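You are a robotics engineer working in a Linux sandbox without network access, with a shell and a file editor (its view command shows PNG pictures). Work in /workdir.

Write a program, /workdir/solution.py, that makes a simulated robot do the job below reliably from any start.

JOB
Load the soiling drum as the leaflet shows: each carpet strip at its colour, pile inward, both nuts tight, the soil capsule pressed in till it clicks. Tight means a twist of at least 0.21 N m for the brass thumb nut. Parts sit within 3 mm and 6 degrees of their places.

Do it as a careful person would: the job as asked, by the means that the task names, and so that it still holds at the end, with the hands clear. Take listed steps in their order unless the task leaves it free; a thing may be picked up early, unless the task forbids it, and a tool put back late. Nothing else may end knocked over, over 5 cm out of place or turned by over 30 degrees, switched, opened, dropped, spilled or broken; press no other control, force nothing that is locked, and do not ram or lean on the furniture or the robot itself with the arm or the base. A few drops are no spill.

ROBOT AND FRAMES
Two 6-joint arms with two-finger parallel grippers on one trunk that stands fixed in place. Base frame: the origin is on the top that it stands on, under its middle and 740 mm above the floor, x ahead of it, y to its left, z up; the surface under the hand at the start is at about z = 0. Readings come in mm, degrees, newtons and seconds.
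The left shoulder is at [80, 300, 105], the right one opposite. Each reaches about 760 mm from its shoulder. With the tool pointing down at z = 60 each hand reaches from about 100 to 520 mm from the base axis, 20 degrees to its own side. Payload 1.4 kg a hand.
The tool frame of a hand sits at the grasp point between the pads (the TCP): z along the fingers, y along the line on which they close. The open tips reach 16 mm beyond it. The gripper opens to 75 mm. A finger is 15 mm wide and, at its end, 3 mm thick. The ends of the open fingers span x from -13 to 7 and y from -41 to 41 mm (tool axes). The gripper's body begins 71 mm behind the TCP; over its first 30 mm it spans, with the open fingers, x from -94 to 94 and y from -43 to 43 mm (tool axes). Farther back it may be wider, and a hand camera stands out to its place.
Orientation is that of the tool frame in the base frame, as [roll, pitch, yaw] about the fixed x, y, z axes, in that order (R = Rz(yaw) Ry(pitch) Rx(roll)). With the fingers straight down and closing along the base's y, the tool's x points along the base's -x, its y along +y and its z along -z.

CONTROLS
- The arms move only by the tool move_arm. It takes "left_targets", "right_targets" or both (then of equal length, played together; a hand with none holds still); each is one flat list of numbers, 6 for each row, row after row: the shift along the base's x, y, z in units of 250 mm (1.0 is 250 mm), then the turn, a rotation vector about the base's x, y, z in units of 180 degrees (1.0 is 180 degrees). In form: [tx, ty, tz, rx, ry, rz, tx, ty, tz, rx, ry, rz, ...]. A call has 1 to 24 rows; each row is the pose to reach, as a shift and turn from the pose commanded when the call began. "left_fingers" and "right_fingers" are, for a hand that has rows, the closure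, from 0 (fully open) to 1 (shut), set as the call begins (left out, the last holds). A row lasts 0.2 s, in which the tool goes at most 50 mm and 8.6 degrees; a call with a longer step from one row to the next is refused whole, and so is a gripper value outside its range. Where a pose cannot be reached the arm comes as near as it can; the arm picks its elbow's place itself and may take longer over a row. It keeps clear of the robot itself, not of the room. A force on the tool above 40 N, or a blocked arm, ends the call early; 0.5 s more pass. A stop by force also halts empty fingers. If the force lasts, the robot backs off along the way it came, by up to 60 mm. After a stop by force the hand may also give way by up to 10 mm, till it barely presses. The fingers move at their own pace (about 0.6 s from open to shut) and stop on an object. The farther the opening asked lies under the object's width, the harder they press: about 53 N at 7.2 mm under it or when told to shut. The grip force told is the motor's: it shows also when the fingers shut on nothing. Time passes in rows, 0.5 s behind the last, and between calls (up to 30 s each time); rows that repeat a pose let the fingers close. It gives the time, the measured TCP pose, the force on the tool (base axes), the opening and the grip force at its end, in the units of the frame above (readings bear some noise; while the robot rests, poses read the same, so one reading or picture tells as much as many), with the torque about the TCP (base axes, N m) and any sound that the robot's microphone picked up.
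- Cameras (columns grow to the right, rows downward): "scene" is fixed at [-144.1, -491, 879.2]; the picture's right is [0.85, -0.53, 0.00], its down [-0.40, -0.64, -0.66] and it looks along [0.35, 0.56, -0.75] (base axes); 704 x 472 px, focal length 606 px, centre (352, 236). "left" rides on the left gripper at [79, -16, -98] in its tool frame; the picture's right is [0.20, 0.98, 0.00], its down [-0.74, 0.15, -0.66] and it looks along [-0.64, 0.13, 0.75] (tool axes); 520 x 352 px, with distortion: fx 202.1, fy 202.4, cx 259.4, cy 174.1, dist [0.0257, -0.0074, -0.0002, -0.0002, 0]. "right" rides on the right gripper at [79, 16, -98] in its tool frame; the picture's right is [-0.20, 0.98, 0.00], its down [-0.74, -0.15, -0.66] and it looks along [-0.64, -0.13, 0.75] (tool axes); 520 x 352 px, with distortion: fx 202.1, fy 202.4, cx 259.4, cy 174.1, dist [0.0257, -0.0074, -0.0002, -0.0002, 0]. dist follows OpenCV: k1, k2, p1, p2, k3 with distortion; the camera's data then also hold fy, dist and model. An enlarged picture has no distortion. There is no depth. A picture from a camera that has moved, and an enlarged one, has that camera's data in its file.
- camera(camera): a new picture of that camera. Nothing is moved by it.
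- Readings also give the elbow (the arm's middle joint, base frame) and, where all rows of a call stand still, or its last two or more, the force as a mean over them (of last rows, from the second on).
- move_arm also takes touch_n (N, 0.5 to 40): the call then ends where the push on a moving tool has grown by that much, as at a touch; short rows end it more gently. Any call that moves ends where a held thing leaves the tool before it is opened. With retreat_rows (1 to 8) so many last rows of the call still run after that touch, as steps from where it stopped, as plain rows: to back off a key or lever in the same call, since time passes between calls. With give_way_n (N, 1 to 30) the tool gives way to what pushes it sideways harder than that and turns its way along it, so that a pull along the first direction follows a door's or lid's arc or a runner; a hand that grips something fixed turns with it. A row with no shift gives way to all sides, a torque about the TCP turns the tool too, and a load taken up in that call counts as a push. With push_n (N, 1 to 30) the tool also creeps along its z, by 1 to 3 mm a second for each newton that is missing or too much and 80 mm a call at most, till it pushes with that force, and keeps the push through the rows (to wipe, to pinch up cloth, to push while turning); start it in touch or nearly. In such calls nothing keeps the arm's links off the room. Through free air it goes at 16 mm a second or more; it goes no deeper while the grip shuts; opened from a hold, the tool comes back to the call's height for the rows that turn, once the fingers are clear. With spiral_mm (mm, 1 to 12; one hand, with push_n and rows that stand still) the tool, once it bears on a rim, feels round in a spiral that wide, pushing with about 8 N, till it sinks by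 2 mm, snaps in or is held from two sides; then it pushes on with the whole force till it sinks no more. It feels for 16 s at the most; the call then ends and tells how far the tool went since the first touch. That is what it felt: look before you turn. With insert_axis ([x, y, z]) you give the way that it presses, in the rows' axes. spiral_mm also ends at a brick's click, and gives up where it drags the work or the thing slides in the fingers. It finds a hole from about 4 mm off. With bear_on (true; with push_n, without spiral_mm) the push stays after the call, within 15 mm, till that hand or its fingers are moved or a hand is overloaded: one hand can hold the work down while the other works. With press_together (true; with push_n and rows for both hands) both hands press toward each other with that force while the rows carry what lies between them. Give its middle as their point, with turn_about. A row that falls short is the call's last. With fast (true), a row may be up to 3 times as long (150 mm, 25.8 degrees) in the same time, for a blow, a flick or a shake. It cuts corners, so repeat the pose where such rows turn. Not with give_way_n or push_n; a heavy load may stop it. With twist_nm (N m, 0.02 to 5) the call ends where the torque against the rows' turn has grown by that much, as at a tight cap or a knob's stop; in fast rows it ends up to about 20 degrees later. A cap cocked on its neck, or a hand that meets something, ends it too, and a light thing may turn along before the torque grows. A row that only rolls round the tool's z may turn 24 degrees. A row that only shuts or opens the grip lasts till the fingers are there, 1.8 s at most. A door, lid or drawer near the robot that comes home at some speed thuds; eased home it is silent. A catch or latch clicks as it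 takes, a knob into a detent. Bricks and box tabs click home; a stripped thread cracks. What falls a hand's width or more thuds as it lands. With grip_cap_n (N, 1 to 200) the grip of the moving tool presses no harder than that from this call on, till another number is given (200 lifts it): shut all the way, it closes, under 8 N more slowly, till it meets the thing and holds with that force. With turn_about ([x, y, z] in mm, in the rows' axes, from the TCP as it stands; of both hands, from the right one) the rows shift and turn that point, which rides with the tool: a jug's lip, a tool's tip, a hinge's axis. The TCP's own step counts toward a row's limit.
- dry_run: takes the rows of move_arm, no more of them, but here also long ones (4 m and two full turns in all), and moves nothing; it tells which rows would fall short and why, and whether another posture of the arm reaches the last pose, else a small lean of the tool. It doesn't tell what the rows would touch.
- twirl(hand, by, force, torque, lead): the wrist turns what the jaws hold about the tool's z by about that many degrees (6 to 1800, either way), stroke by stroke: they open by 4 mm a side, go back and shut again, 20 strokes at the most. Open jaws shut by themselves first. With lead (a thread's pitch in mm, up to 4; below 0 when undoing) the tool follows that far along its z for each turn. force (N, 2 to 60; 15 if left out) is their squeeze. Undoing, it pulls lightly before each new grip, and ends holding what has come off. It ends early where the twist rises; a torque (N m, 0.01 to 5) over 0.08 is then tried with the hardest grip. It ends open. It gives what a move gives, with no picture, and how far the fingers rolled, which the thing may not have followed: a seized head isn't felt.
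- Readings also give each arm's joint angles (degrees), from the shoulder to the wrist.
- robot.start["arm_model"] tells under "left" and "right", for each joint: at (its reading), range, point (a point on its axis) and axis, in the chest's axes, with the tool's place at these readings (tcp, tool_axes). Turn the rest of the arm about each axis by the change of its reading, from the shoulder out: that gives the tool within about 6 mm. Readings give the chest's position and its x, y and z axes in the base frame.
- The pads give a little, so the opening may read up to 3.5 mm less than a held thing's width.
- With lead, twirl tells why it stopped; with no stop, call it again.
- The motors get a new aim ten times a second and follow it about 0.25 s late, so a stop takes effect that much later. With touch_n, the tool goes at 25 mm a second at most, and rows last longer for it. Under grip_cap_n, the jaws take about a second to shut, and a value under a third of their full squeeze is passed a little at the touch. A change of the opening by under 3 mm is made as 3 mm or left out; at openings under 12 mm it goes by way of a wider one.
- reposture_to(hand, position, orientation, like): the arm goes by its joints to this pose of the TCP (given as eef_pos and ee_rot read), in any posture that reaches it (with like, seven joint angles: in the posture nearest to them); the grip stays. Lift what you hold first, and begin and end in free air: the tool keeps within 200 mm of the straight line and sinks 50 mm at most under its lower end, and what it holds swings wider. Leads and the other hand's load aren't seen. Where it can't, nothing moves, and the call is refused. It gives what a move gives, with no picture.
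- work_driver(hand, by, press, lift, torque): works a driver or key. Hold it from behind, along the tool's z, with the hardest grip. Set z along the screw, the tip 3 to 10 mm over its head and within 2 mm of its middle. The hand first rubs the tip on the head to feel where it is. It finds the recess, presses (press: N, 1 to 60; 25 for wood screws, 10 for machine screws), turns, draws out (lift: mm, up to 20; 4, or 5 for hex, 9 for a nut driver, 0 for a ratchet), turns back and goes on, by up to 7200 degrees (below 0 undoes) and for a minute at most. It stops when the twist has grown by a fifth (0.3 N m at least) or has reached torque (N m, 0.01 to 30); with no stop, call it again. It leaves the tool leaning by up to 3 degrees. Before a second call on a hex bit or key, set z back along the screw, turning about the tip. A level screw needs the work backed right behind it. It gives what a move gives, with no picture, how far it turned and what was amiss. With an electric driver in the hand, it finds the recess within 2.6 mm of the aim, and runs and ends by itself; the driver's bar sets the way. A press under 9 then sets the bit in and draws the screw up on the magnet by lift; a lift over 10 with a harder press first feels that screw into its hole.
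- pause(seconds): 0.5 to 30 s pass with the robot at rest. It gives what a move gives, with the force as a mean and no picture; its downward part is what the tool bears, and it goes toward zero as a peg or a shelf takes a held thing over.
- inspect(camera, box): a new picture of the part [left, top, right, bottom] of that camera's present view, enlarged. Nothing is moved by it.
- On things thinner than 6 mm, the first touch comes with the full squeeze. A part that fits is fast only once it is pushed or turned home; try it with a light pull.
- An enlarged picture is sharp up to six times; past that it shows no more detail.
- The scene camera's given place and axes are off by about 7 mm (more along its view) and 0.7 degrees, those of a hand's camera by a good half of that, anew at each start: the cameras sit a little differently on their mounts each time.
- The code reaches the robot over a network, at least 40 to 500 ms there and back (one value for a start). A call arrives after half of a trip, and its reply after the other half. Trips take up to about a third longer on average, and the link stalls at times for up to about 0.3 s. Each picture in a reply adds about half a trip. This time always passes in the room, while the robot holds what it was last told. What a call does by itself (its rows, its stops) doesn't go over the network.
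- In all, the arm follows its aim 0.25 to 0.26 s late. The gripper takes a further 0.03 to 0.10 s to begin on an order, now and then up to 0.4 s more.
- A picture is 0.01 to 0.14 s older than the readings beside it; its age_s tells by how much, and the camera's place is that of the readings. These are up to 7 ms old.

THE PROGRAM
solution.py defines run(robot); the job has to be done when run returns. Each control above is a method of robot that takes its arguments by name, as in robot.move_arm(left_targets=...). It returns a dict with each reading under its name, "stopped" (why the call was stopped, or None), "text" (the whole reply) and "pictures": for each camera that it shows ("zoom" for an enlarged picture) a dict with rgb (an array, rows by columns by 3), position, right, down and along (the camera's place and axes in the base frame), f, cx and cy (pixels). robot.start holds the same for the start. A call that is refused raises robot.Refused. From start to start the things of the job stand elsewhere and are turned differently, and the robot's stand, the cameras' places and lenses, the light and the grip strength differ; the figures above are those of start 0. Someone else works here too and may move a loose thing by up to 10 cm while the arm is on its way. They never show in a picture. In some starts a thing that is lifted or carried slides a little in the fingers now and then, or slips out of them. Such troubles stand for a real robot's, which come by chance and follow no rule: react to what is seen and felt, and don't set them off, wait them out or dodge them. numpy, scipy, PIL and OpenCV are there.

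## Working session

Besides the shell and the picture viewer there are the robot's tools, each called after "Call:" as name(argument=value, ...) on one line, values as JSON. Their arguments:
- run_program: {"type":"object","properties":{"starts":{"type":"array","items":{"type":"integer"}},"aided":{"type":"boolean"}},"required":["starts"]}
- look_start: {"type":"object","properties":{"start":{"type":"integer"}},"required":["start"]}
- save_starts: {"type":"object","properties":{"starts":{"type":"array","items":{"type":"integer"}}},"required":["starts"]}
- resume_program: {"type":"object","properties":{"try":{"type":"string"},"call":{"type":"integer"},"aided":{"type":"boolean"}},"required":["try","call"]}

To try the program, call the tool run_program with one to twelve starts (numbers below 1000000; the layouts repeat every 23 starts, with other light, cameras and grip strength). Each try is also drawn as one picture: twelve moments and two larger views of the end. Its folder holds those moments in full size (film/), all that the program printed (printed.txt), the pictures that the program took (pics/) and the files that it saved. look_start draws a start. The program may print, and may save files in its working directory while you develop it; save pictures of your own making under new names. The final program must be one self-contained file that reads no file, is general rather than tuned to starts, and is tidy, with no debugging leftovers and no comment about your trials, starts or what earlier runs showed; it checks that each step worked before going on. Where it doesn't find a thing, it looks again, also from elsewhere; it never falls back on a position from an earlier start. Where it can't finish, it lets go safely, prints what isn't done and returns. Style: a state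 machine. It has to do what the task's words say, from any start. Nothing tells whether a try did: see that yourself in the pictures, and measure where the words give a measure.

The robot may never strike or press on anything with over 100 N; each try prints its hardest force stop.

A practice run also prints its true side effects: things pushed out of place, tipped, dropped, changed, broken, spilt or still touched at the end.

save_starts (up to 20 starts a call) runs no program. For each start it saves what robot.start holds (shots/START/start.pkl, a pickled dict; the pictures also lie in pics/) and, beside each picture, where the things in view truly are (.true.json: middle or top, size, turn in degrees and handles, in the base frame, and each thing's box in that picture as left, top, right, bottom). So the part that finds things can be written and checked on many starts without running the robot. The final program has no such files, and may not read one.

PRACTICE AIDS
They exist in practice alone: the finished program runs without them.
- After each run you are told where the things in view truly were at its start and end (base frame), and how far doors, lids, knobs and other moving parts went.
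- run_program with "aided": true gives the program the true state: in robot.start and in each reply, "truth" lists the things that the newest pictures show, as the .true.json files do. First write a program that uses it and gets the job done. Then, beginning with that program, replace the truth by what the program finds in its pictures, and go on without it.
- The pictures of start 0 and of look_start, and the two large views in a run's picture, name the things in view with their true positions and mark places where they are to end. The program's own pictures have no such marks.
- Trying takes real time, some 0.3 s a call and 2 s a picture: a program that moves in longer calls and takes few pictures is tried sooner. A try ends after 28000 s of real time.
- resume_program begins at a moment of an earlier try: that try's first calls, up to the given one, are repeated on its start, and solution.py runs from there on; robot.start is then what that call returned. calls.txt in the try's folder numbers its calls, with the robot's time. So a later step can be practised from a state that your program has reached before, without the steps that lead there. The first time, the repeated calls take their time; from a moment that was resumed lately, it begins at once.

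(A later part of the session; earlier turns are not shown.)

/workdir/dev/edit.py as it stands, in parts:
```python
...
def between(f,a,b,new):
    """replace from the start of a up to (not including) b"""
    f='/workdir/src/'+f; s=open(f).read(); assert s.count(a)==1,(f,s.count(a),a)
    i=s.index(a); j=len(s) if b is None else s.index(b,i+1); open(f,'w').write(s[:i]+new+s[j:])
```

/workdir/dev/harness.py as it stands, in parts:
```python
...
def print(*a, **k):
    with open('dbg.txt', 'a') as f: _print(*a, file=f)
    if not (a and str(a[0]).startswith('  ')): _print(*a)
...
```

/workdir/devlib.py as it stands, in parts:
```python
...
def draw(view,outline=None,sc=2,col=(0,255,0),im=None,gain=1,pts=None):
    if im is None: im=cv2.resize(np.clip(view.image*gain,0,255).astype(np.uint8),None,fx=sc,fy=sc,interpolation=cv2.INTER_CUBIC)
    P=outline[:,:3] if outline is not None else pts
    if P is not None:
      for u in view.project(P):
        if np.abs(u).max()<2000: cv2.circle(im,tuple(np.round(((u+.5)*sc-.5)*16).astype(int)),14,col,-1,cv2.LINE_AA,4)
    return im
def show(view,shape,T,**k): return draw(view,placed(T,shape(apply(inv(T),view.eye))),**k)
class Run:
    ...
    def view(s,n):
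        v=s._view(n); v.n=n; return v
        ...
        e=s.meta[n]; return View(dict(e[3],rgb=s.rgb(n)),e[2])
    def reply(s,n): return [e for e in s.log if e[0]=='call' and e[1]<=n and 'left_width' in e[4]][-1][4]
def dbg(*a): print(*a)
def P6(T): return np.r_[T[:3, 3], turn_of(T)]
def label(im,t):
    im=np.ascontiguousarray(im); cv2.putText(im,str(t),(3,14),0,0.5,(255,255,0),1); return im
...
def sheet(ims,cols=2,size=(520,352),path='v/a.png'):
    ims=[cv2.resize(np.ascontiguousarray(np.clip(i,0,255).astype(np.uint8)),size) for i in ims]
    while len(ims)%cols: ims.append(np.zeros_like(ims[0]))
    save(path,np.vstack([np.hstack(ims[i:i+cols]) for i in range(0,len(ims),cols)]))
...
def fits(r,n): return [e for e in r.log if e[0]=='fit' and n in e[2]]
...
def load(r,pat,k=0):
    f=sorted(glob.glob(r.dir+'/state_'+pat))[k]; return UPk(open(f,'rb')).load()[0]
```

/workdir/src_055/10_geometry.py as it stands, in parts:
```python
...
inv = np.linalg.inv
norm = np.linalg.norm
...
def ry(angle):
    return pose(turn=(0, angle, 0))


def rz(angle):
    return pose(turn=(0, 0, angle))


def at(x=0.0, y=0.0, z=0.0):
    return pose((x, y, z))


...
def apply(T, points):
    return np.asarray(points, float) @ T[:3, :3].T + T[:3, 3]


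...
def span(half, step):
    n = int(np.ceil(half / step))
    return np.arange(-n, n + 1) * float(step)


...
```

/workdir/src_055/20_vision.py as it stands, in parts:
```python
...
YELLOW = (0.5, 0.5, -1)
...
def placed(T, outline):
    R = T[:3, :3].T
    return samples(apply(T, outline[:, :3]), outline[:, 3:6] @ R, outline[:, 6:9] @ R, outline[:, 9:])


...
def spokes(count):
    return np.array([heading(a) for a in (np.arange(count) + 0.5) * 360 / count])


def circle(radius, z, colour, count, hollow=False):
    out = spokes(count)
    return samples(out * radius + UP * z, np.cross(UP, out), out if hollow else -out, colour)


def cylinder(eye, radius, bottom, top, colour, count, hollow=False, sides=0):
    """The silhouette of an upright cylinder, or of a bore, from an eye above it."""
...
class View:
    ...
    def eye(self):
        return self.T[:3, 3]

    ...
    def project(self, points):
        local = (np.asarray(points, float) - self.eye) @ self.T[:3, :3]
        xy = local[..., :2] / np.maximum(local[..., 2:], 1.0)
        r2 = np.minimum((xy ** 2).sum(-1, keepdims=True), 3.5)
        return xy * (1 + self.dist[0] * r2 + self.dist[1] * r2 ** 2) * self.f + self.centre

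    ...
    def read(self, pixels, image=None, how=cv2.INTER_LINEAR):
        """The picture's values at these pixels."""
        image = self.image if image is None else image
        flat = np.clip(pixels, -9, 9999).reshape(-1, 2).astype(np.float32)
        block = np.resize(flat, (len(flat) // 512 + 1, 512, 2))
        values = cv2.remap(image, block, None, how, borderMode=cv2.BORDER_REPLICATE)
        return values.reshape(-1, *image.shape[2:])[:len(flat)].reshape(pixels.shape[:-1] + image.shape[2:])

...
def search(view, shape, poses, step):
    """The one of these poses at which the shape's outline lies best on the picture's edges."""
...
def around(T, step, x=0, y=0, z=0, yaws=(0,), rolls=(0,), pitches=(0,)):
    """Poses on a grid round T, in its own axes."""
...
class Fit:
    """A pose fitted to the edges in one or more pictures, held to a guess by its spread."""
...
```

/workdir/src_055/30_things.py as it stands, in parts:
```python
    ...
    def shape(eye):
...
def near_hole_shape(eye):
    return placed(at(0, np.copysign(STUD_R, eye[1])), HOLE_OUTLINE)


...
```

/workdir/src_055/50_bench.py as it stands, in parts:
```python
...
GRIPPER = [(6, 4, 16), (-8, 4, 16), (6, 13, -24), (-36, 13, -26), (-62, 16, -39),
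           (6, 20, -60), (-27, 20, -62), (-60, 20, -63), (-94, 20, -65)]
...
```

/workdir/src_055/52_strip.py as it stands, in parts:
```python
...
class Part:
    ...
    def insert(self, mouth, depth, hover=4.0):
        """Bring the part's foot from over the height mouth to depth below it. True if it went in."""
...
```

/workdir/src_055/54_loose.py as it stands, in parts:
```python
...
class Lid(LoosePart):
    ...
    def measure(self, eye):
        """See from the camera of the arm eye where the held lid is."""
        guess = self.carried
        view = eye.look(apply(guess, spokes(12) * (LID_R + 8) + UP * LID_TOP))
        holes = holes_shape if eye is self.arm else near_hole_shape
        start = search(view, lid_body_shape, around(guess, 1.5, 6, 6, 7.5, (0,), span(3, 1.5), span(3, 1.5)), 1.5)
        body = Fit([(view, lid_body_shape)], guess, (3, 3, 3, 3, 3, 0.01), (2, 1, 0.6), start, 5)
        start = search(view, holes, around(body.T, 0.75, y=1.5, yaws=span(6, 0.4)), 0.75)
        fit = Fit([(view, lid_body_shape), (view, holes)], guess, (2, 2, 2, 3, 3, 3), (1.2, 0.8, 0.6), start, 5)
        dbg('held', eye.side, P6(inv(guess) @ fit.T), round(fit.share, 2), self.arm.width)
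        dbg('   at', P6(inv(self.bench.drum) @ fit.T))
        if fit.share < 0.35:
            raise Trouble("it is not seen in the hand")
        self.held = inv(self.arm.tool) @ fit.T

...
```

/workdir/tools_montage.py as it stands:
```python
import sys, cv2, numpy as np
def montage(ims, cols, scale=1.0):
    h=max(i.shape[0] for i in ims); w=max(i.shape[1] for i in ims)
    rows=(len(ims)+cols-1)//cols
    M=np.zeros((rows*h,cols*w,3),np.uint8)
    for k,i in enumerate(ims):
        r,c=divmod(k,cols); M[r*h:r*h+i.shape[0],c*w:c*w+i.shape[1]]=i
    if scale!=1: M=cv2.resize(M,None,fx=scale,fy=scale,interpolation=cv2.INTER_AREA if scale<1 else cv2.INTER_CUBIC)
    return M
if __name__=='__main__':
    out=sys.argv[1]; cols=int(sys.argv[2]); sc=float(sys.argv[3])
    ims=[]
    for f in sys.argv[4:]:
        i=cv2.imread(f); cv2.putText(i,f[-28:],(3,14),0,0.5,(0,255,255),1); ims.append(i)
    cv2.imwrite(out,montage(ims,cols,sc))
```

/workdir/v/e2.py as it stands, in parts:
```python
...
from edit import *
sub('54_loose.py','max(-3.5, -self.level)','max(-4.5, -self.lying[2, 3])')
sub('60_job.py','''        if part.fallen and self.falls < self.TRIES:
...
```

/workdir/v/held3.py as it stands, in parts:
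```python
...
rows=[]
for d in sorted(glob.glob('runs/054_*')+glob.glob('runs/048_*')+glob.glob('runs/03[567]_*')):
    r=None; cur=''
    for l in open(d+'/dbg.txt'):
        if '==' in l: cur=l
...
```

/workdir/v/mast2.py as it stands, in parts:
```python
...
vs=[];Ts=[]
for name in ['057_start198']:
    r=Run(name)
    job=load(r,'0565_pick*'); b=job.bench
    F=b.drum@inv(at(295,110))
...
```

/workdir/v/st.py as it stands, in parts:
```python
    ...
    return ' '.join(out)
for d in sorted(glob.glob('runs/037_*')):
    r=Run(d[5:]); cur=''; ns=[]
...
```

View /workdir/v/a.png

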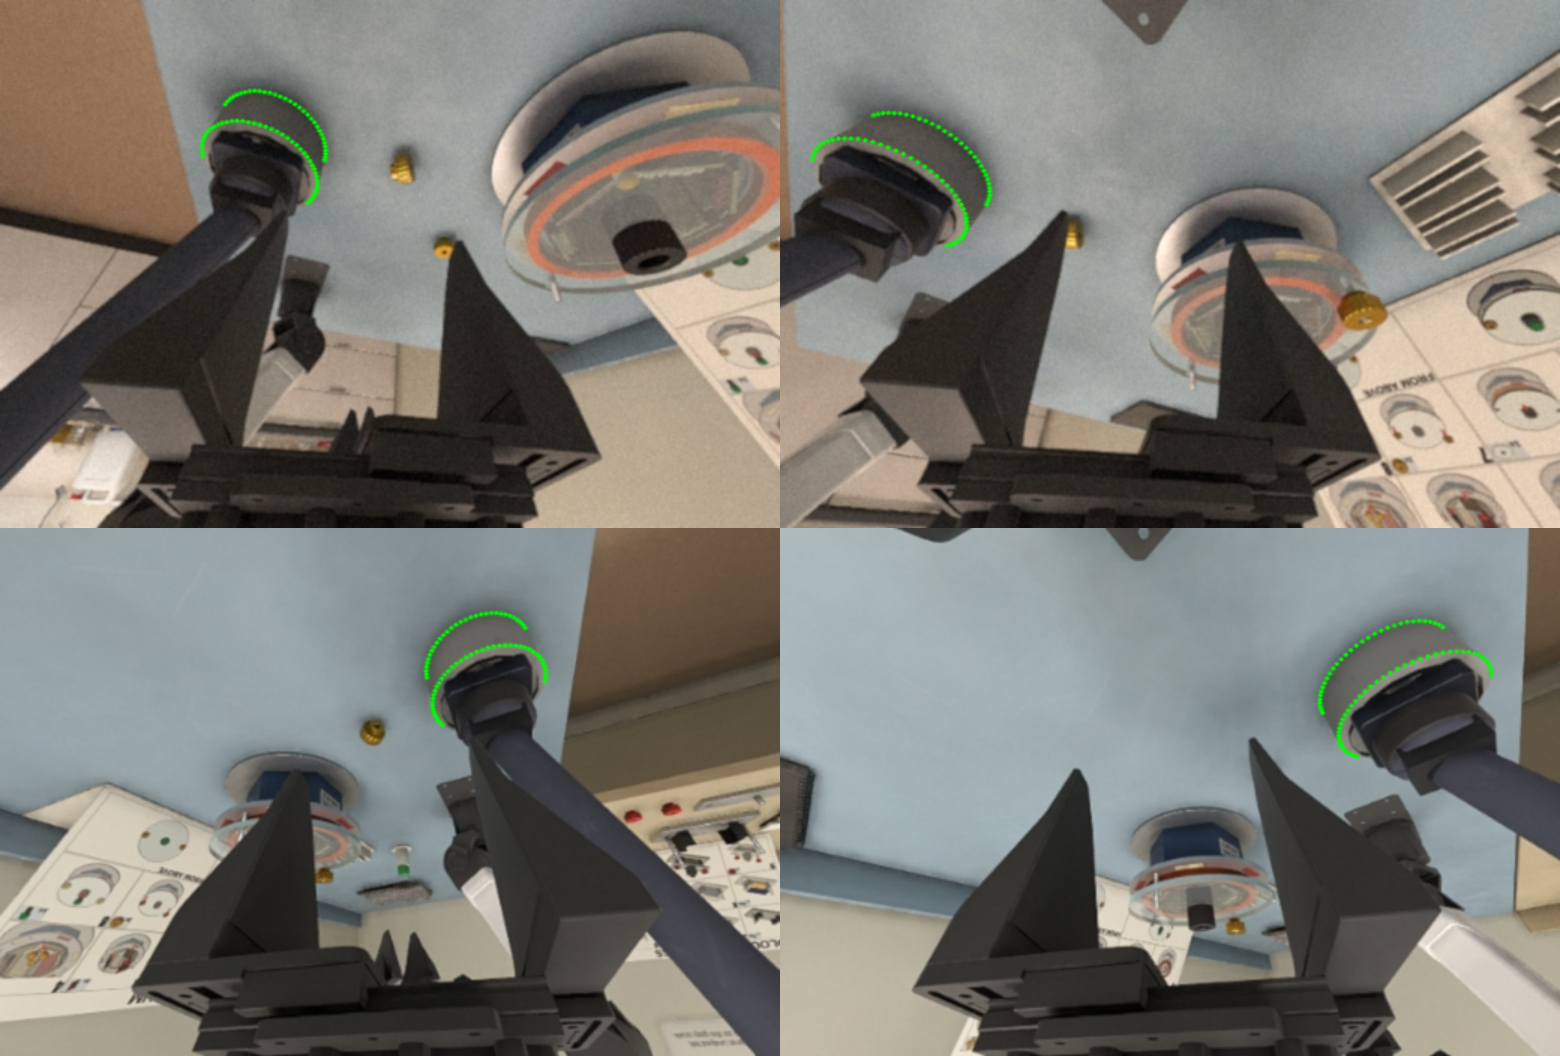

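```bash
cd /workdir; rm -f v/a.png; python3 - <<'E'
from devlib import *
r=Run('057_start198')
job=load(r,'0565_pick*'); b=job.bench
v=r.view(588); v.T=b.left.mount
w=r.reply(588)['left_width']; print(w, P6(b.left.mount))
im=draw(v,gain=2.2,sc=2)
for way in (-1,1):
    pts=np.array([(x, way*(w/2+t), z) for x,t,z in GRIPPER],float)
    for u,g in zip(v.project(pts),GRIPPER):
        cv2.circle(im,tuple((u*2).astype(int)),4,(0,255,0),-1); cv2.putText(im,str(g),tuple((u*2).astype(int)),0,0.45,(255,0,0),1)
im2=cv2.imread(r.dir+'/film/07_628s.png')[...,::-1]
sheet([im,im2],1,(1040,704))
E
```

```text
74.9 [ 81.34  -9.69 -95.01 -34.33 -27.91  74.71]
```

View /workdir/v/a.png

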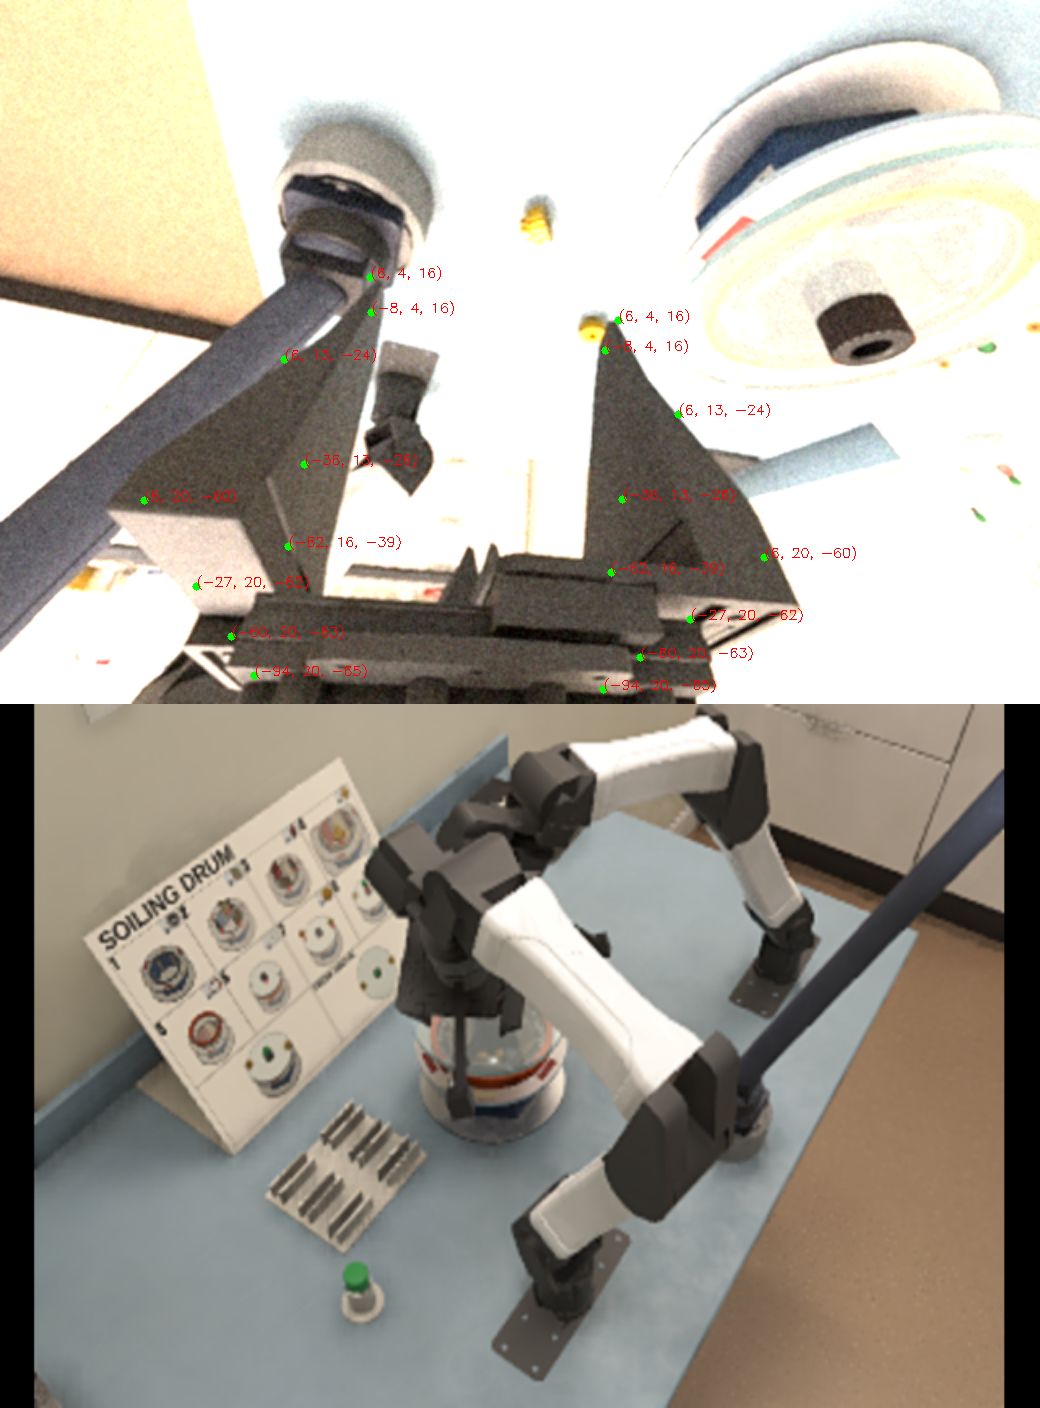

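```bash
cd /workdir; python3 - <<'E'
from devlib import *
for d in sorted(glob.glob('runs/0[2-5]*')):
    if not os.path.exists(d+'/log.pkl') or d[5:8] in('052','053','054','055','050','049'): continue
    try: log=pickle.load(open(d+'/log.pkl','rb'))
    except Exception: continue
    prev=None
    for e in log:
        if e[0]=='call' and 'left_width' in e[4]:
            st=e[4].get('stopped') or ''
            if 'left the tool' in st and prev is not None:
                s='left' if 'left hand' in st else 'right'
                print(d[5:],e[1],s,st[:18],len(e[3][s+'_targets'])//6,np.round(prev[s+'_eef_pos']),np.round(e[4][s+'_eef_pos']),prev[s+'_width'],prev[s+'_gripper_force'])
            if e[2] not in('camera','inspect','dry_run'): prev=e[4]
E
sed -n 1,80p dev/harness.py
```

```text
035_start119 138 left stopped in row 7 ( 12 [407. 376. 178.] [381. 278. 218.] 9.6 50.7
042_start147 408 left stopped in row 2 ( 2 [292.  96.  62.] [289.  98.  66.] 41.2 13.3
042_start147 432 left stopped in row 2 ( 2 [286.  94.  61.] [282.  92.  63.] 42.2 12.2
048_start165 261 left stopped in row 5 ( 9 [373. 480.  29.] [377. 482. 107.] 8.3 51.1
048_start18 331 right stopped in row 4 ( 8 [ 364. -145.   37.] [ 373. -141.  119.] 35.2 60.2
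048_start313 270 left stopped in row 5 ( 9 [414. 453.  33.] [416. 453. 108.] 8.3 52.1
057_start198 263 left stopped in row 4 ( 9 [334. 438.  32.] [338. 438. 102.] 8.6 52.2
057_start198 578 left stopped in row 9 ( 9 [98. 20. 30.] [101.   9. 190.] 25.6 51.4
057_start200 186 left stopped in row 7 ( 24 [312. 377. 189.] [313. 321. 225.] 9.7 57.2
057_start200 338 left stopped in row 6 ( 9 [450. 470.  34.] [452. 471. 126.] 9.2 56.8
057_start206 304 left stopped in row 6 ( 9 [406. 451.  34.] [409. 451. 125.] 8.3 53.3
# ---- dev harness
import pickle as _pk, io as _io, os as _os, time as _tm, types as _ty, traceback as _tb
np.set_printoptions(precision=2, suppress=True, linewidth=200)
_D = dict(n=0, log=[], ov=0, overlays=True)
_print = print
def print(*a, **k):
    with open('dbg.txt', 'a') as f: _print(*a, file=f)
    if not (a and str(a[0]).startswith('  ')): _print(*a)
class _Proxy:
    def __init__(s, r): s._r = r; s.start = r.start; s.Refused = r.Refused
    def __getattr__(s, name):
        f = getattr(s._r, name)
        def g(**kw):
            try:
                out = f(**kw)
            except s.Refused as e:
                print('   [%d] REFUSED' % _D['n'], name, e); raise
            _D['n'] += 1
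            if 't' in out: _D['t'] = out['t']
            if 'truth' in out: _D['truth'] = out['truth']
            _D['log'].append(('call', _D['n'], name, kw, {k: v for k, v in out.items() if k != 'pictures'}))
            for p in out.get('pictures', {}).values(): p['n'] = _D['n']
            if out.get('stopped'): print('   [%d] stopped:' % _D['n'], out['stopped'])
            if name in ('twirl',): print('   [%d]' % _D['n'], {k: v for k, v in out.items() if k not in _D['keys']})
            else:
                for k in out:
                    if k not in _D['keys'] and name not in ('camera', 'inspect'): print('   [%d] %s: %s' % (_D['n'], k, out[k]))
            return out
        return g
def dbg(*a): print('  [%d %.0fs]' % (_D['n'], _D.get('t', 0)), *a)
def P6(T): return np.r_[T[:3, 3], turn_of(T)]
_vi = View.__init__
def _vinit(s, picture, T=None):
    _vi(s, picture, T); s.n = picture.get('n', 0)
    if s.n: _D['log'].append(('view', s.n, s.T.copy(), {k: v for k, v in picture.items() if k != 'rgb'}))
View.__init__ = _vinit
_fi = Fit.__init__
def _finit(s, sights, guess, *a, **k):
    _fi(s, sights, guess, *a, **k)
    _D['log'].append(('fit', _D['n'], [v.n for v, _ in sights], guess, s.T, s.hits, s.share))
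    if _D['overlays']:
        v, shape = sights[-1]
        im = np.clip(v.image, 0, 255).astype(np.uint8)[..., ::-1].copy()
        for T, col in ((guess, (255, 0, 255)), (s.T, (0, 255, 0))):
            for u in v.project(placed(T, shape(apply(inv(T), v.eye)))[:, :3]):
                if np.abs(u).max() < 2000: cv2.circle(im, tuple(int(x) for x in np.round(u * 16)), 12, col, -1, cv2.LINE_AA, 4)
        cv2.putText(im, '%d %.2f' % (s.hits, s.share), (3, 345), 0, 0.5, (0, 255, 255), 1)
        _D['ov'] += 1
        cv2.imwrite('ov_%04d_%04d.jpg' % (v.n, _D['ov']), im, [1, 88])
Fit.__init__ = _finit
class _PK(_pk.Pickler):
    def persistent_id(s, o):
        if isinstance(o, _Proxy): return 'robot'
        if isinstance(o, (type, _ty.FunctionType)) and globals().get(o.__name__) is o: return 'g:' + o.__name__
class _UP(_pk.Unpickler):
    def persistent_load(s, i): return _D['robot'] if i == 'robot' else globals()[i[2:]]
def snap(job, tag=''):
    with open('state_%04d_%s.pkl' % (_D['n'], tag), 'wb') as f: _PK(f).dump((job, _D['n'], _D['keys']))
_run = run
def run(robot):
    r = _D['robot'] = _Proxy(robot); _D['keys'] = set(robot.start) | {'left_mean force', 'right_mean force', "left joints allow a turn about the tool's z of", "right joints allow a turn about the tool's z of", 'stopped', 'text', 'pictures', 'truth'}
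    if 'truth' in robot.start: _D['truth'] = robot.start['truth']
    t0 = _tm.time()
    try:
        if RESUME:
            job, _D['n'], _D['keys'] = _UP(open(RESUME, 'rb')).load()
        else:
            job = Job(r)
        main(job)
    except Exception:
        print(_tb.format_exc())
    finally:
        _pk.dump(_D['log'], open('log.pkl', 'wb'))
        print('real %.0f s cpu %.0f s calls %d robot %.0f s' % (_tm.time() - t0, _tm.process_time(), _D['n'], _D.get('t', 0)))
```

```bash
cd /workdir; rm -f v/a.png; sed -n 178,202p src/30_things.py; python3 - <<'E'
from devlib import *
r=Run('057_start198')
job=load(r,'0332_place*'); b=job.bench
ims=[]
for n in (339,343,346,349,352,360,364,367,420):
    v=r.view(n); f=fits(r,n)[-1]; T=f[4]
    im=show(v,near_hole_shape,T,sc=4,gain=1.0)
    o=near_hole_shape(apply(inv(T),v.eye))
    c=v.project(apply(T,o[:,:3].mean(0)))*4
    raw=draw(v,sc=4)
    x,y=int(np.clip(c[0]-200,0,im.shape[1]-400)),int(np.clip(c[1]-150,0,im.shape[0]-300))
    ims.append(label(im[y:y+300,x:x+400],n))
sheet(ims,3,(520,390))
E
```

```text
def knob_shape(eye):
    return cylinder(eye, KNOB_R, LID_TOP, KNOB_TOP, DARK, 36, sides=6)


HOLE_OUTLINE = np.vstack([circle(6.2, LID_TOP, ANY, 20), circle(3.9, LID_TOP, ANY, 12)])


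def holes_shape(eye):
    """The rims of the lid's holes, which lie on its y axis."""
    return np.vstack([placed(at(0, y), HOLE_OUTLINE) for y in (-STUD_R, STUD_R)])


def near_hole_shape(eye):
    return placed(at(0, np.copysign(STUD_R, eye[1])), HOLE_OUTLINE)


def lid_body_shape(eye):
    return np.vstack([knob_shape(eye), circle(LID_R, 1.3, ANY, 60), circle(LID_R, LID_TOP, ANY, 60)])


def lid_shape(eye):
    return np.vstack([lid_body_shape(eye), holes_shape(eye)])
```

View /workdir/v/a.png

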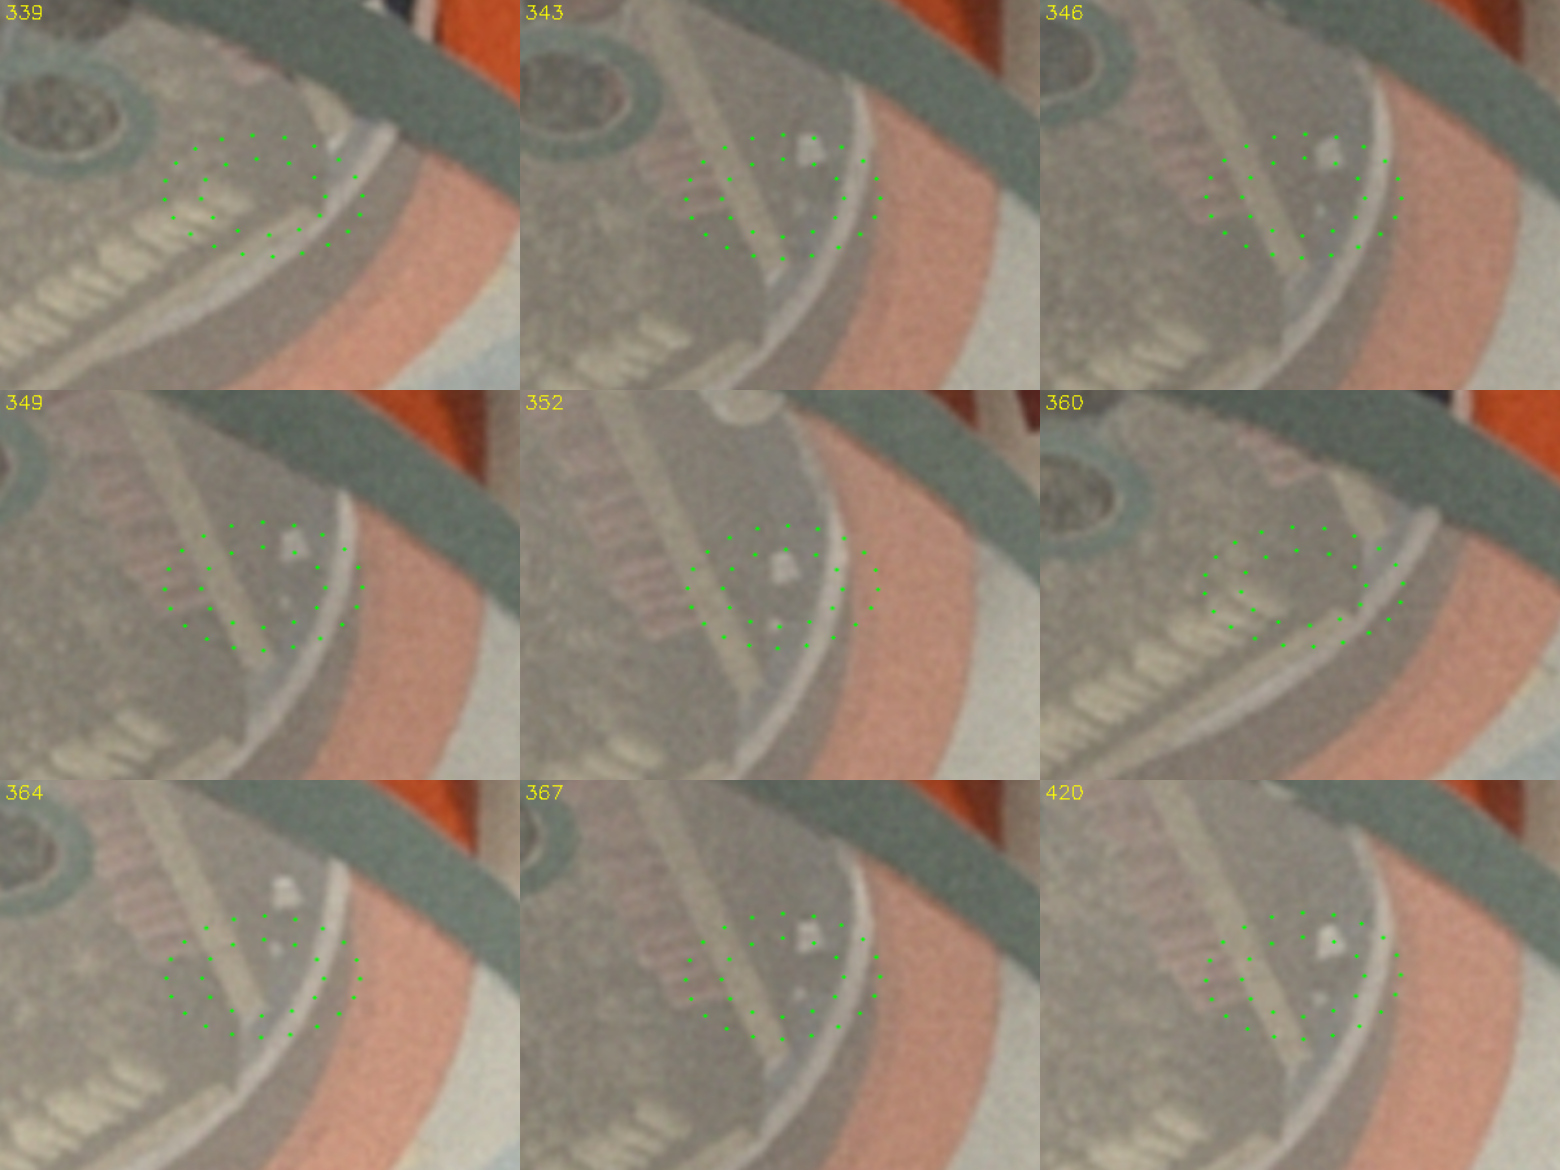

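```bash
cd /workdir; cat > v/lid9.py <<'E'
from devlib import *
import re
res=[]
for d in sorted(glob.glob('runs/05[67]_*'))+sorted(glob.glob('runs/048_*'))+sorted(glob.glob('runs/037_*')):
    r=Run(d[5:])
    txt=open(d+'/dbg.txt').read()
    for m in re.finditer(r'\[(\d+) \d+s\] held (left|right) ',txt):
        n=int(m[1]); F=fits(r,n)
        if len(F)<2: continue
        v=r.view(n); body=F[-2][4]; old=F[-1][4]
        holes = holes_shape if m[2]=='right' else near_hole_shape
        s=search(v,holes,around(body,0.75,y=1.5,yaws=span(24,0.4)),0.75)
        q=[Fit([(v,holes)],T,(1,1,.1,.1,.1,1),(0.8,0.6),contrast=5).share for T in (old,s)]
        dy=P6(inv(old)@s)[5]
        res.append((d[5:],n,m[2],dy,*q))
        if abs(dy)>1 or q[1]<0.6: print(d[5:],n,m[2],round(dy,1),np.round(q,2))
A=np.array([x[3:] for x in res]); print(len(A), np.percentile(A[np.abs(A[:,0])<1][:,2],[0,1,5,25,50]))
E
python3 -c "exec(open('v/lid9.py').read())" | awk '!/start198/ || ++c<8' | tail -50
```

```text
057_start198 339 left -16.5 [0.41 0.5 ]
057_start198 343 left 11.2 [0.47 0.88]
057_start198 346 left 13.8 [0.41 0.78]
057_start198 349 left 15.3 [0.44 0.88]
057_start198 352 left 19.0 [0.47 0.75]
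057_start198 354 left 18.5 [0.38 0.88]
057_start198 356 left 17.1 [0.44 0.78]
037_start163 339 left 0.1 [0.53 0.56]
347 [0.41 0.65 0.72 0.81 0.84]
```

```bash
cd /workdir; python3 - <<'E'
s=open('v/lid9.py').read()
s=s.replace("s=search(v,holes,around(body,0.75,y=1.5,yaws=span(24,0.4)),0.75)","s=max((Fit([(v,holes)],search(v,holes,around(body@rz(a),0.75,y=1.5,yaws=span(4,0.4)),0.75),(1,1,.1,.1,.1,1),(0.8,0.6),contrast=5) for a in span(24,8)),key=lambda f:f.hits).T")
open('v/lid9.py','w').write(s)
E
time python3 -c "exec(open('v/lid9.py').read())" | tail -50
```

```text
057_start198 352 left 19.1 [0.47 0.75]
057_start198 354 left 18.4 [0.38 0.88]
057_start198 356 left 17.0 [0.44 0.78]
057_start198 358 left 16.9 [0.38 0.88]
057_start198 360 left 11.6 [0.5  0.78]
057_start198 364 left 14.1 [0.44 0.81]
057_start198 367 left 15.3 [0.31 0.78]
057_start198 370 left 17.4 [0.25 0.88]
057_start198 373 left 18.9 [0.53 0.91]
057_start198 375 left 20.3 [0.31 0.78]
057_start198 377 left 19.5 [0.44 0.84]
057_start198 379 left 19.5 [0.34 0.66]
057_start198 381 left 14.6 [0.5  0.75]
057_start198 385 left 16.9 [0.53 0.72]
057_start198 388 left 15.2 [0.47 0.84]
057_start198 391 left 17.8 [0.53 0.81]
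057_start198 394 left 20.3 [0.41 0.88]
057_start198 396 left 23.9 [0.47 0.91]
057_start198 398 left 23.4 [0.31 0.88]
057_start198 400 left 21.5 [0.41 0.88]
057_start198 402 left 16.1 [0.47 0.78]
057_start198 407 left 12.8 [0.38 0.78]
057_start198 411 left 14.7 [0.44 0.72]
057_start198 414 left 16.4 [0.34 0.72]
057_start198 417 left 17.1 [0.34 0.66]
057_start198 420 left 17.8 [0.38 0.78]
057_start198 422 left 16.4 [0.38 0.72]
057_start198 424 left 16.4 [0.38 0.81]
057_start198 426 left 17.0 [0.44 0.72]
057_start198 428 left 16.6 [0.41 0.72]
057_start198 432 left 17.2 [0.38 0.81]
057_start198 435 left 18.9 [0.47 0.78]
057_start198 438 left 22.5 [0.41 0.78]
057_start198 441 left 25.7 [0.5  0.91]
057_start198 443 left 24.1 [0.28 0.97]
057_start198 445 left 23.5 [0.31 0.94]
057_start198 447 left 22.9 [0.53 0.91]
057_start198 449 left 19.3 [0.31 0.91]
057_start198 453 left 21.1 [0.41 0.94]
057_start198 456 left 25.2 [0.56 0.75]
057_start198 459 left 26.1 [0.34 0.97]
057_start198 462 left 28.5 [0.47 1.  ]
057_start198 464 left 26.2 [0.44 0.97]
057_start198 466 left 25.6 [0.41 0.94]
057_start198 468 left 27.2 [0.31 1.  ]
057_start198 470 left 21.8 [0.62 1.  ]
048_start3 344 right 1.0 [0.7  0.66]
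037_start152 320 left 0.0 [0.69 0.59]
037_start163 339 left 0.1 [0.53 0.56]
347 [0.56 0.65 0.72 0.81 0.84]
real	0m29.255s
user	0m25.769s
sys	0m3.471s
```

```bash
cd /workdir; python3 - <<'E'
import sys; sys.path.insert(0,'dev'); from edit import *
sub('54_loose.py','''        start = search(view, holes, around(body.T, 0.75, y=1.5, yaws=span(6, 0.4)), 0.75)
''','''        starts = [search(view, holes, around(body.T @ rz(a), 0.75, y=1.5, yaws=span(4, 0.4)), 0.75) for a in span(24, 8)]
        start = max(starts, key=lambda T: Fit([(view, holes)], T, (1, 1, 0.1, 0.1, 0.1, 1), (0.8, 0.6), contrast=5).hits)
''')
E
sed -n 100,193p src/52_strip.py; sed -n 215,298p src/30_things.py
```

```text
        self.name = "%s strip %d" % (colour, index + 1)
        self.colour, self.index = colour, index
        azimuth = self.arm.azimuth(bench.drum[:3, 3])
        slots = [bench.drum @ rz(a + 60 * (colour == "red")) @ at(SLOT_R, 0, FLOOR_Z + STRIP_LENGTH) @ rz(180)
                 for a in (0, 120, 240)]
        self.slot = sorted(slots, key=lambda T: -T[:3, 1] @ heading(azimuth))[index]
        way = np.sign(self.slot[:3, 1] @ heading(azimuth))
        self.grasp = pinch((4, 0, -8), 90 * way, self.LEAN)

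    def find(self):
        bench, arm = self.bench, self.arm
        bench.take_over(arm)
        if not bench.rack:
            bench.find_rack()
        guess = bench.rack[self.colour, self.index]
        azimuth = arm.azimuth(guess[:3, 3])
        for turn in (0, 25, -25):
            yaw = azimuth + wrap(bearing(guess[:3, 0]) - azimuth, 180) + turn
            arm.travel(arm.eased(pinch(guess[:3, 3] + UP * 62, yaw, 10)))
            if turn == 0:
                arm.grip(32)
            view = arm.look(apply(guess, grid((-20, 20), (-45, 45), (-40, 10))))
            start = search(view, strip_face_shape, around(guess, 1.5, 9, 12, 0, span(4, 4)), 1.5)
            fit = Fit([(view, strip_face_shape)], guess, (5, 5, 0.5, 1, 1.5, 3), (2, 1, 0.6), start)
            dbg('strip', P6(inv(guess) @ fit.T), fit.share, pile_colour(view, fit.T))
            if fit.share > 0.6 and pile_colour(view, fit.T) == self.colour:
                self.lying = upright(fit.T)
                bench.standing.pop((self.colour, self.index), None)
                return
        self.fallen = self.lying is not None
        raise Trouble("it is not in the rack")

    def pick(self):
        arm = self.arm
        arm.travel(arm.eased(at(z=40) @ self.lying @ self.grasp))
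        self.take(self.grasp)
        arm.lift(40)

    def over(self, z):
        """The tool pose that has the strip's foot at the height z over its slot."""
        strip = self.slot @ at(z=z - FLOOR_Z)
        return self.arm.eased(strip @ inv(self.held), apply(strip, -UP * STRIP_LENGTH), 1.5)

    def measure(self):
        """See how the strip sits in the fingers. The further it seems to have slid, the clearer it has to show."""
        arm, guess = self.arm, self.arm.tool @ inv(self.grasp)
        view = arm.look(apply(self.carried, grid((-10, 20), (-33, 33), (-94, 5)))).tints(0.4)
        fits = {}
        for doubt, middle, y, z, roll, pitch in ((0.0, guess @ at(z=1.5), 3, 4.5, 3, 2), (0.1, self.carried, 6, 9, 12, 2),
                                                 (0.2, guess @ at(z=-12), 7.5, 4.5, 8, 7)):
            poses = around(middle, 1.5, 0, y, z, (0,), span(roll, 1), span(pitch, 1))
            start = search(view, strip_edge_shape, poses, 1.0)
            fit = Fit([(view, strip_edge_shape)], middle, (0.5, 2, 3, 4, 1.5, 0.5), (2, 1, 0.5), start, 4)
            fits[fit] = fit.share - doubt
        fit = max(fits, key=fits.get)
        dbg('held', P6(inv(guess) @ fit.T), apply(inv(guess) @ fit.T, (0, 0, -86)), round(fit.share, 2), arm.width)
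        if fit.share > 0.45:
            self.held = inv(arm.tool) @ fit.T

    def place(self):
        arm = self.arm
        arm.rise(185)
        arm.travel(arm.raised(arm.tool, self.carry_z), self.over(STUD_TOP + 10))
        for _ in range(3):
            arm.glide(self.over(GUIDE_Z + 16))
            self.bench.glance(arm, True)
            self.measure()
            if self.insert(GUIDE_Z, 8):
                break
        else:
            raise Trouble("it does not enter its slot")
        tip_over_foot = apply(inv(self.held), UP * FINGERTIP)[2] + STRIP_LENGTH
        for z in (45, max(FLOOR_Z + 1.5, COLLAR_Z + 0.5 - tip_over_foot)):
            lag = arm.lower(self.over(z))
            dbg('down', z, lag, arm.force)
            if lag > 12:
                raise Trouble("it sticks in its slot")
        self.let_go()
        arm.lift(45)

    def check(self):
        arm = self.arm
        if norm(gap(arm.tool, self.slot)[:2]) > 40:
            arm.rise()
            arm.travel(arm.eased(at(z=50) @ self.slot @ self.grasp))
            arm.grip(32)
        self.bench.sight_drum(arm)
        view = arm.look(apply(self.slot, grid((-15, 20), (-35, 35), (-10, 10))))
        fit = Fit([(view.tints(), strip_top_shape)], self.slot, (0.7, 0.7, 4, 0.3, 0.3, 0.5), (3, 1.5, 0.8), contrast=4)
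        off = inv(self.slot) @ fit.T
        top = view.read(view.project(apply(fit.T, grid((0,), span(20, 2), (0,)))))
        dbg('check', P6(off), fit.share, pile_colour(view, fit.T), np.median(warmth(top)))
        arm.rise()
        return fit.share > 0.5 and norm(off[:3, 3]) < 4 and np.median(warmth(top)) > 0.11
    return np.vstack([head_shape(eye), shank[shank[:, 2] < -32]])


# ---------------------------------------------------------------- finding things by colour

HUES = {"red": (-22, 11), "orange": (8, 29), "yellow": (29, 68), "green": (85, 170)}


def colour_mask(view, name, saturation=0.42, value=45):
    hsv = cv2.cvtColor(cv2.GaussianBlur(view.image, (0, 0), 0.8), cv2.COLOR_RGB2HSV)
    low, high = HUES[name]
    return ((hsv[..., 0] - low) % 360 < high - low) & (hsv[..., 1] > saturation) & (hsv[..., 2] > value)


def dark_mask(view):
    grey = cv2.GaussianBlur(view.image, (0, 0), 0.8).max(-1)
    return grey < 0.55 * np.median(grey[:len(grey) // 2])


def warmth(rgb):
    return (rgb[..., 0] - rgb[..., 2]) / (rgb[..., 0] + rgb[..., 2] + 20)


def warm_mask(view):
    """What is much warmer in tint than the top."""
    tint = warmth(cv2.GaussianBlur(view.image, (0, 0), 1.2))
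    return tint > np.percentile(tint[:len(tint) // 2], 15) + 0.175


def merged(mask, pixels):
    return cv2.morphologyEx(mask.astype(np.uint8), cv2.MORPH_CLOSE, np.ones((pixels, pixels), np.uint8))


def blobs(view, mask, z, least, most):
    """The mask's patches as points at the height z, those with a face between least and most mm2."""
    count, labels, stats, middles = cv2.connectedComponentsWithStats(mask.astype(np.uint8))
    found = []
    for i in range(1, count):
        middle = view.on_level(middles[i], z)[0]
        face = stats[i, cv2.CC_STAT_AREA] / view.scale(middle) ** 2
        if least < face < most and stats[i, cv2.CC_STAT_AREA] > 8 and on_bench(middle):
            found.append(view.on_level(np.argwhere(labels == i)[:, ::-1], z))
    return found


def is_bare(view, point, radius):
    """Whether the view shows nothing but the plain top round this point."""
    pixels = view.project(point + np.vstack([spokes(36) * r for r in np.arange(2, radius, 4)]))
    detail = cv2.GaussianBlur(view.image, (0, 0), 1.5) - cv2.GaussianBlur(view.image, (0, 0), 5)
    return view.inside(pixels).all() and np.abs(view.read(pixels, detail)).max() < 9


def on_bench(point):
    """Whether a point lies in the part of the top that the arms can work on."""
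    return -40 < point[0] < 600 and min(norm(point[:2] - (60, 300)), norm(point[:2] - (60, -300))) < 600


def find_drum(view):
    """Each red patch may be a mark; the drum is where rim and marks then fit."""
    fits = []
    for patch in blobs(view, colour_mask(view, "red"), FLANGE_Z, 90, 600):
        middle = patch.mean(0)
        across = bearing(np.linalg.eigh(np.cov(patch[:, :2].T))[1][:, 0])
        for yaw in (across, across + 180):
            poses = [pose(view.eye + (middle - view.eye) * (1 + further)) @ rz(yaw + turn)
                     @ pose(turn=(roll, pitch, 0)) @ at(MARK_R, 0, -FLANGE_Z)
                     for further, turn, roll, pitch in grid(span(0.18, 0.03), span(12, 3), span(3, 3), span(6, 3))]
            start = search(view, drum_shape, poses, 4.0)
            fits.append(Fit([(view, drum_shape)], start, (20, 20, 20, 3, 3, 5), (6, 4, 3, 1.5, 1)))
    fits = [fit for fit in fits if fit.share > 0.5 and fit.hits > 100 and tilt_of(fit.T) < 10]
    return max(fits, key=lambda fit: fit.hits).T if fits else None


def find_rack(view):
    """The largest red patch is the row of red strips."""
    patches = blobs(view, colour_mask(view, "red", value=25), RACK_Z - 20, 700, 9000)
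    if not patches:
        return None
    middle = max(patches, key=len).mean(0)
    coarse = search(view, rack_shape, around(at(*middle[:2]), 5, 55, 55, 0, span(178, 5)), 5)
    fine = search(view, rack_shape, around(coarse, 2, 10, 6, 8, span(4, 2)), 2)
    fit = Fit([(view, rack_shape)], fine, (10, 10, 5, 1, 1, 3), (4, 3, 2))
    dbg('rack', P6(coarse), P6(fit.T), fit.hits, fit.share)
    return fit.T if fit.share > 0.55 and fit.hits > 50 else None
```

```bash
cd /workdir; python3 - <<'E'
import sys; sys.path.insert(0,'dev'); from edit import *
between('20_vision.py','''def cylinder(eye''','''    if sides and norm''','''def cylinder(eye, radius, bottom, top, colour, count, hollow=False, sides=0):
    """The silhouette of an upright cylinder, or of a bore."""
    facing = (spokes(count) @ eye > radius) != hollow
    parts = [circle(radius, top, colour, count, hollow)[facing != (eye[2] > top)],
             circle(radius, bottom, colour, count, hollow)[facing != (eye[2] < bottom)]]
''')
E
sed -n 36,56p src/20_vision.py; grep -n "cylinder(" src/*.py; cat dev/edit.py
```

```text
def circle(radius, z, colour, count, hollow=False):
    out = spokes(count)
    return samples(out * radius + UP * z, np.cross(UP, out), out if hollow else -out, colour)


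def cylinder(eye, radius, bottom, top, colour, count, hollow=False, sides=0):
    """The silhouette of an upright cylinder, or of a bore."""
    facing = (spokes(count) @ eye > radius) != hollow
    parts = [circle(radius, top, colour, count, hollow)[facing != (eye[2] > top)],
             circle(radius, bottom, colour, count, hollow)[facing != (eye[2] < bottom)]]
    if sides and norm(eye[:2]) > 2 * radius:
        for way in (-1, 1):
            n = heading(bearing(eye) + way * np.degrees(np.arccos(radius / norm(eye[:2]))))
            parts.append(line(n * radius + UP * (bottom + 2), n * radius + UP * (top - 2), -n, colour, sides))
    return np.vstack(parts)


def ball(eye, middle, radius, colour, count):
    ray = unit(eye - middle)
    a = unit(np.cross(ray, (0.1, 1, 0)))
    out = spokes(count)[:, :2] @ np.array([a, np.cross(ray, a)])
src/20_vision.py:41:def cylinder(eye, radius, bottom, top, colour, count, hollow=False, sides=0):
src/30_things.py:60:    stud = cylinder(eye, 3.0, FLANGE_Z + 6, STUD_TOP - 1, ANY, 8, sides=10)
src/30_things.py:66:    stud = cylinder(eye, 2.9, LID_Z + LID_TOP, STUD_TOP - 1.1, ANY, 16, sides=8)
src/30_things.py:172:    return cylinder(eye, RING_OUTER, 0.3, RING_HEIGHT - 1, RED, 60)
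src/30_things.py:176:    return np.vstack([ring_rim_shape(eye), cylinder(eye, RING_INNER, 0.3, RING_HEIGHT - 1, RED, 60, hollow=True)])
src/30_things.py:180:    return cylinder(eye, KNOB_R, LID_TOP, KNOB_TOP, DARK, 36, sides=6)
src/30_things.py:204:    knurl = cylinder(eye, NUT_R, KNURL_Z, NUT_HEIGHT - 0.2, YELLOW, 60)
src/30_things.py:210:    return cylinder(eye, HEAD_R, 1.4 - HEAD_HEIGHT, -0.8, GREEN, 48, sides=3)
src/30_things.py:214:    shank = cylinder(eye, SHANK_R, 1.5 - CAPSULE_LENGTH, -HEAD_HEIGHT, ANY, 24, sides=10)
def sub(f,a,b):
    f='/workdir/src/'+f; s=open(f).read(); assert s.count(a)==1,(f,s.count(a),a); open(f,'w').write(s.replace(a,b))
def between(f,a,b,new):
    """replace from the start of a up to (not including) b"""
    f='/workdir/src/'+f; s=open(f).read(); assert s.count(a)==1,(f,s.count(a),a)
    i=s.index(a); j=len(s) if b is None else s.index(b,i+1); open(f,'w').write(s[:i]+new+s[j:])
```

```bash
cd /workdir; rm -f v/a.png; cat > v/nutside.py <<'E'
from devlib import *
def body(eye,head,foot,colours):
    rays_hidden=None
    big=cylinder(eye,*head,colours[0],48,sides=4)
    small=cylinder(eye,*foot,colours[1],24,sides=int((foot[2]-foot[1])/3))
    rays=small[:,:3]-eye
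    cross=[eye+rays*((z-eye[2])/rays[:,2:]) for z in np.linspace(head[1],head[2],7)]
    return np.vstack([big,small[norm(np.array(cross)[...,:2],axis=-1).min(0)>head[0]]])
def resting(tilt,head,foot):
    T=ry(tilt)@at(z=-(head[1]+head[2])/2)
    return at(z=-apply(T,[(r,0,z) for r,*ends in (head,foot) for z in ends])[:,2].min())@T
r=Run('057_start198')
ims=[]
for n in (589,594,707,714,719,734):
    v=r.view(n); g=fits(r,n)[-1][4]
    out=[]
    for R in (7,7.5,8,8.5,9,9.5):
        head,foot=(14,7.8,19.8),(R,0.2,7.8)
        rest=resting(90,head,foot)
        shape=lambda eye: placed(rest,body(apply(inv(rest),eye),head,foot,(YELLOW,YELLOW)))
        fs=[Fit([(v,shape)],search(v,shape,around(at(*g[:2,3])@rz(a),2,10,10),2),(5,5,1.2,.5,.5,10),(3.5,2.2,1.5,1,.7)) for a in range(0,360,20)]
        f=max(fs,key=lambda f:f.share); out.append(round(f.share,2))
        if R==8: ims.append(show(v,shape,f.T)); print(P6(f.T),np.round([f.share for f in fs],2))
    print(n,out)
sheet([i[i.shape[0]//2-200:i.shape[0]//2+200,i.shape[1]//2-280:i.shape[1]//2+280] for i in ims],3,(520,372))
E
time python3 -c "exec(open('v/nutside.py').read())"
```

```text
[128.2   39.27   0.09   0.09  -0.26  43.67] [0.25 0.25 0.9  0.26 0.34 0.37 0.4  0.38 0.28 0.25 0.24 0.72 0.24 0.16 0.3  0.36 0.26 0.26]
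589 [np.float64(0.84), np.float64(0.9), np.float64(0.9), np.float64(0.87), np.float64(0.75), np.float64(0.74)]
[128.96  35.48   0.28   0.03  -0.09  44.26] [0.29 0.21 0.87 0.27 0.29 0.37 0.27 0.33 0.29 0.27 0.27 0.34 0.26 0.29 0.23 0.33 0.35 0.23]
594 [np.float64(0.8), np.float64(0.84), np.float64(0.87), np.float64(0.89), np.float64(0.7), np.float64(0.7)]
[127.51  35.77   0.18   0.03  -0.07  43.61] [0.27 0.28 0.77 0.24 0.29 0.35 0.28 0.33 0.27 0.27 0.32 0.58 0.27 0.31 0.29 0.41 0.36 0.23]
707 [np.float64(0.73), np.float64(0.77), np.float64(0.77), np.float64(0.79), np.float64(0.66), np.float64(0.63)]
[127.64  39.47   0.05   0.09  -0.25  43.37] [0.24 0.25 0.88 0.27 0.31 0.34 0.4  0.36 0.35 0.2  0.19 0.44 0.26 0.22 0.28 0.37 0.24 0.31]
714 [np.float64(0.84), np.float64(0.88), np.float64(0.88), np.float64(0.9), np.float64(0.74), np.float64(0.72)]
[127.67  36.52  -0.13   0.05  -0.14  43.59] [0.28 0.24 0.76 0.28 0.27 0.31 0.25 0.32 0.25 0.24 0.23 0.58 0.21 0.17 0.17 0.33 0.33 0.25]
719 [np.float64(0.75), np.float64(0.75), np.float64(0.76), np.float64(0.81), np.float64(0.79), np.float64(0.75)]
[126.92  37.9    0.03   0.05  -0.14  43.49] [0.24 0.31 0.53 0.53 0.17 0.21 0.23 0.29 0.24 0.23 0.25 0.53 0.53 0.26 0.22 0.17 0.16 0.23]
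734 [np.float64(0.53), np.float64(0.53), np.float64(0.53), np.float64(0.53), np.float64(0.53), np.float64(0.53)]
real	0m19.398s
user	0m17.672s
sys	0m1.224s
```

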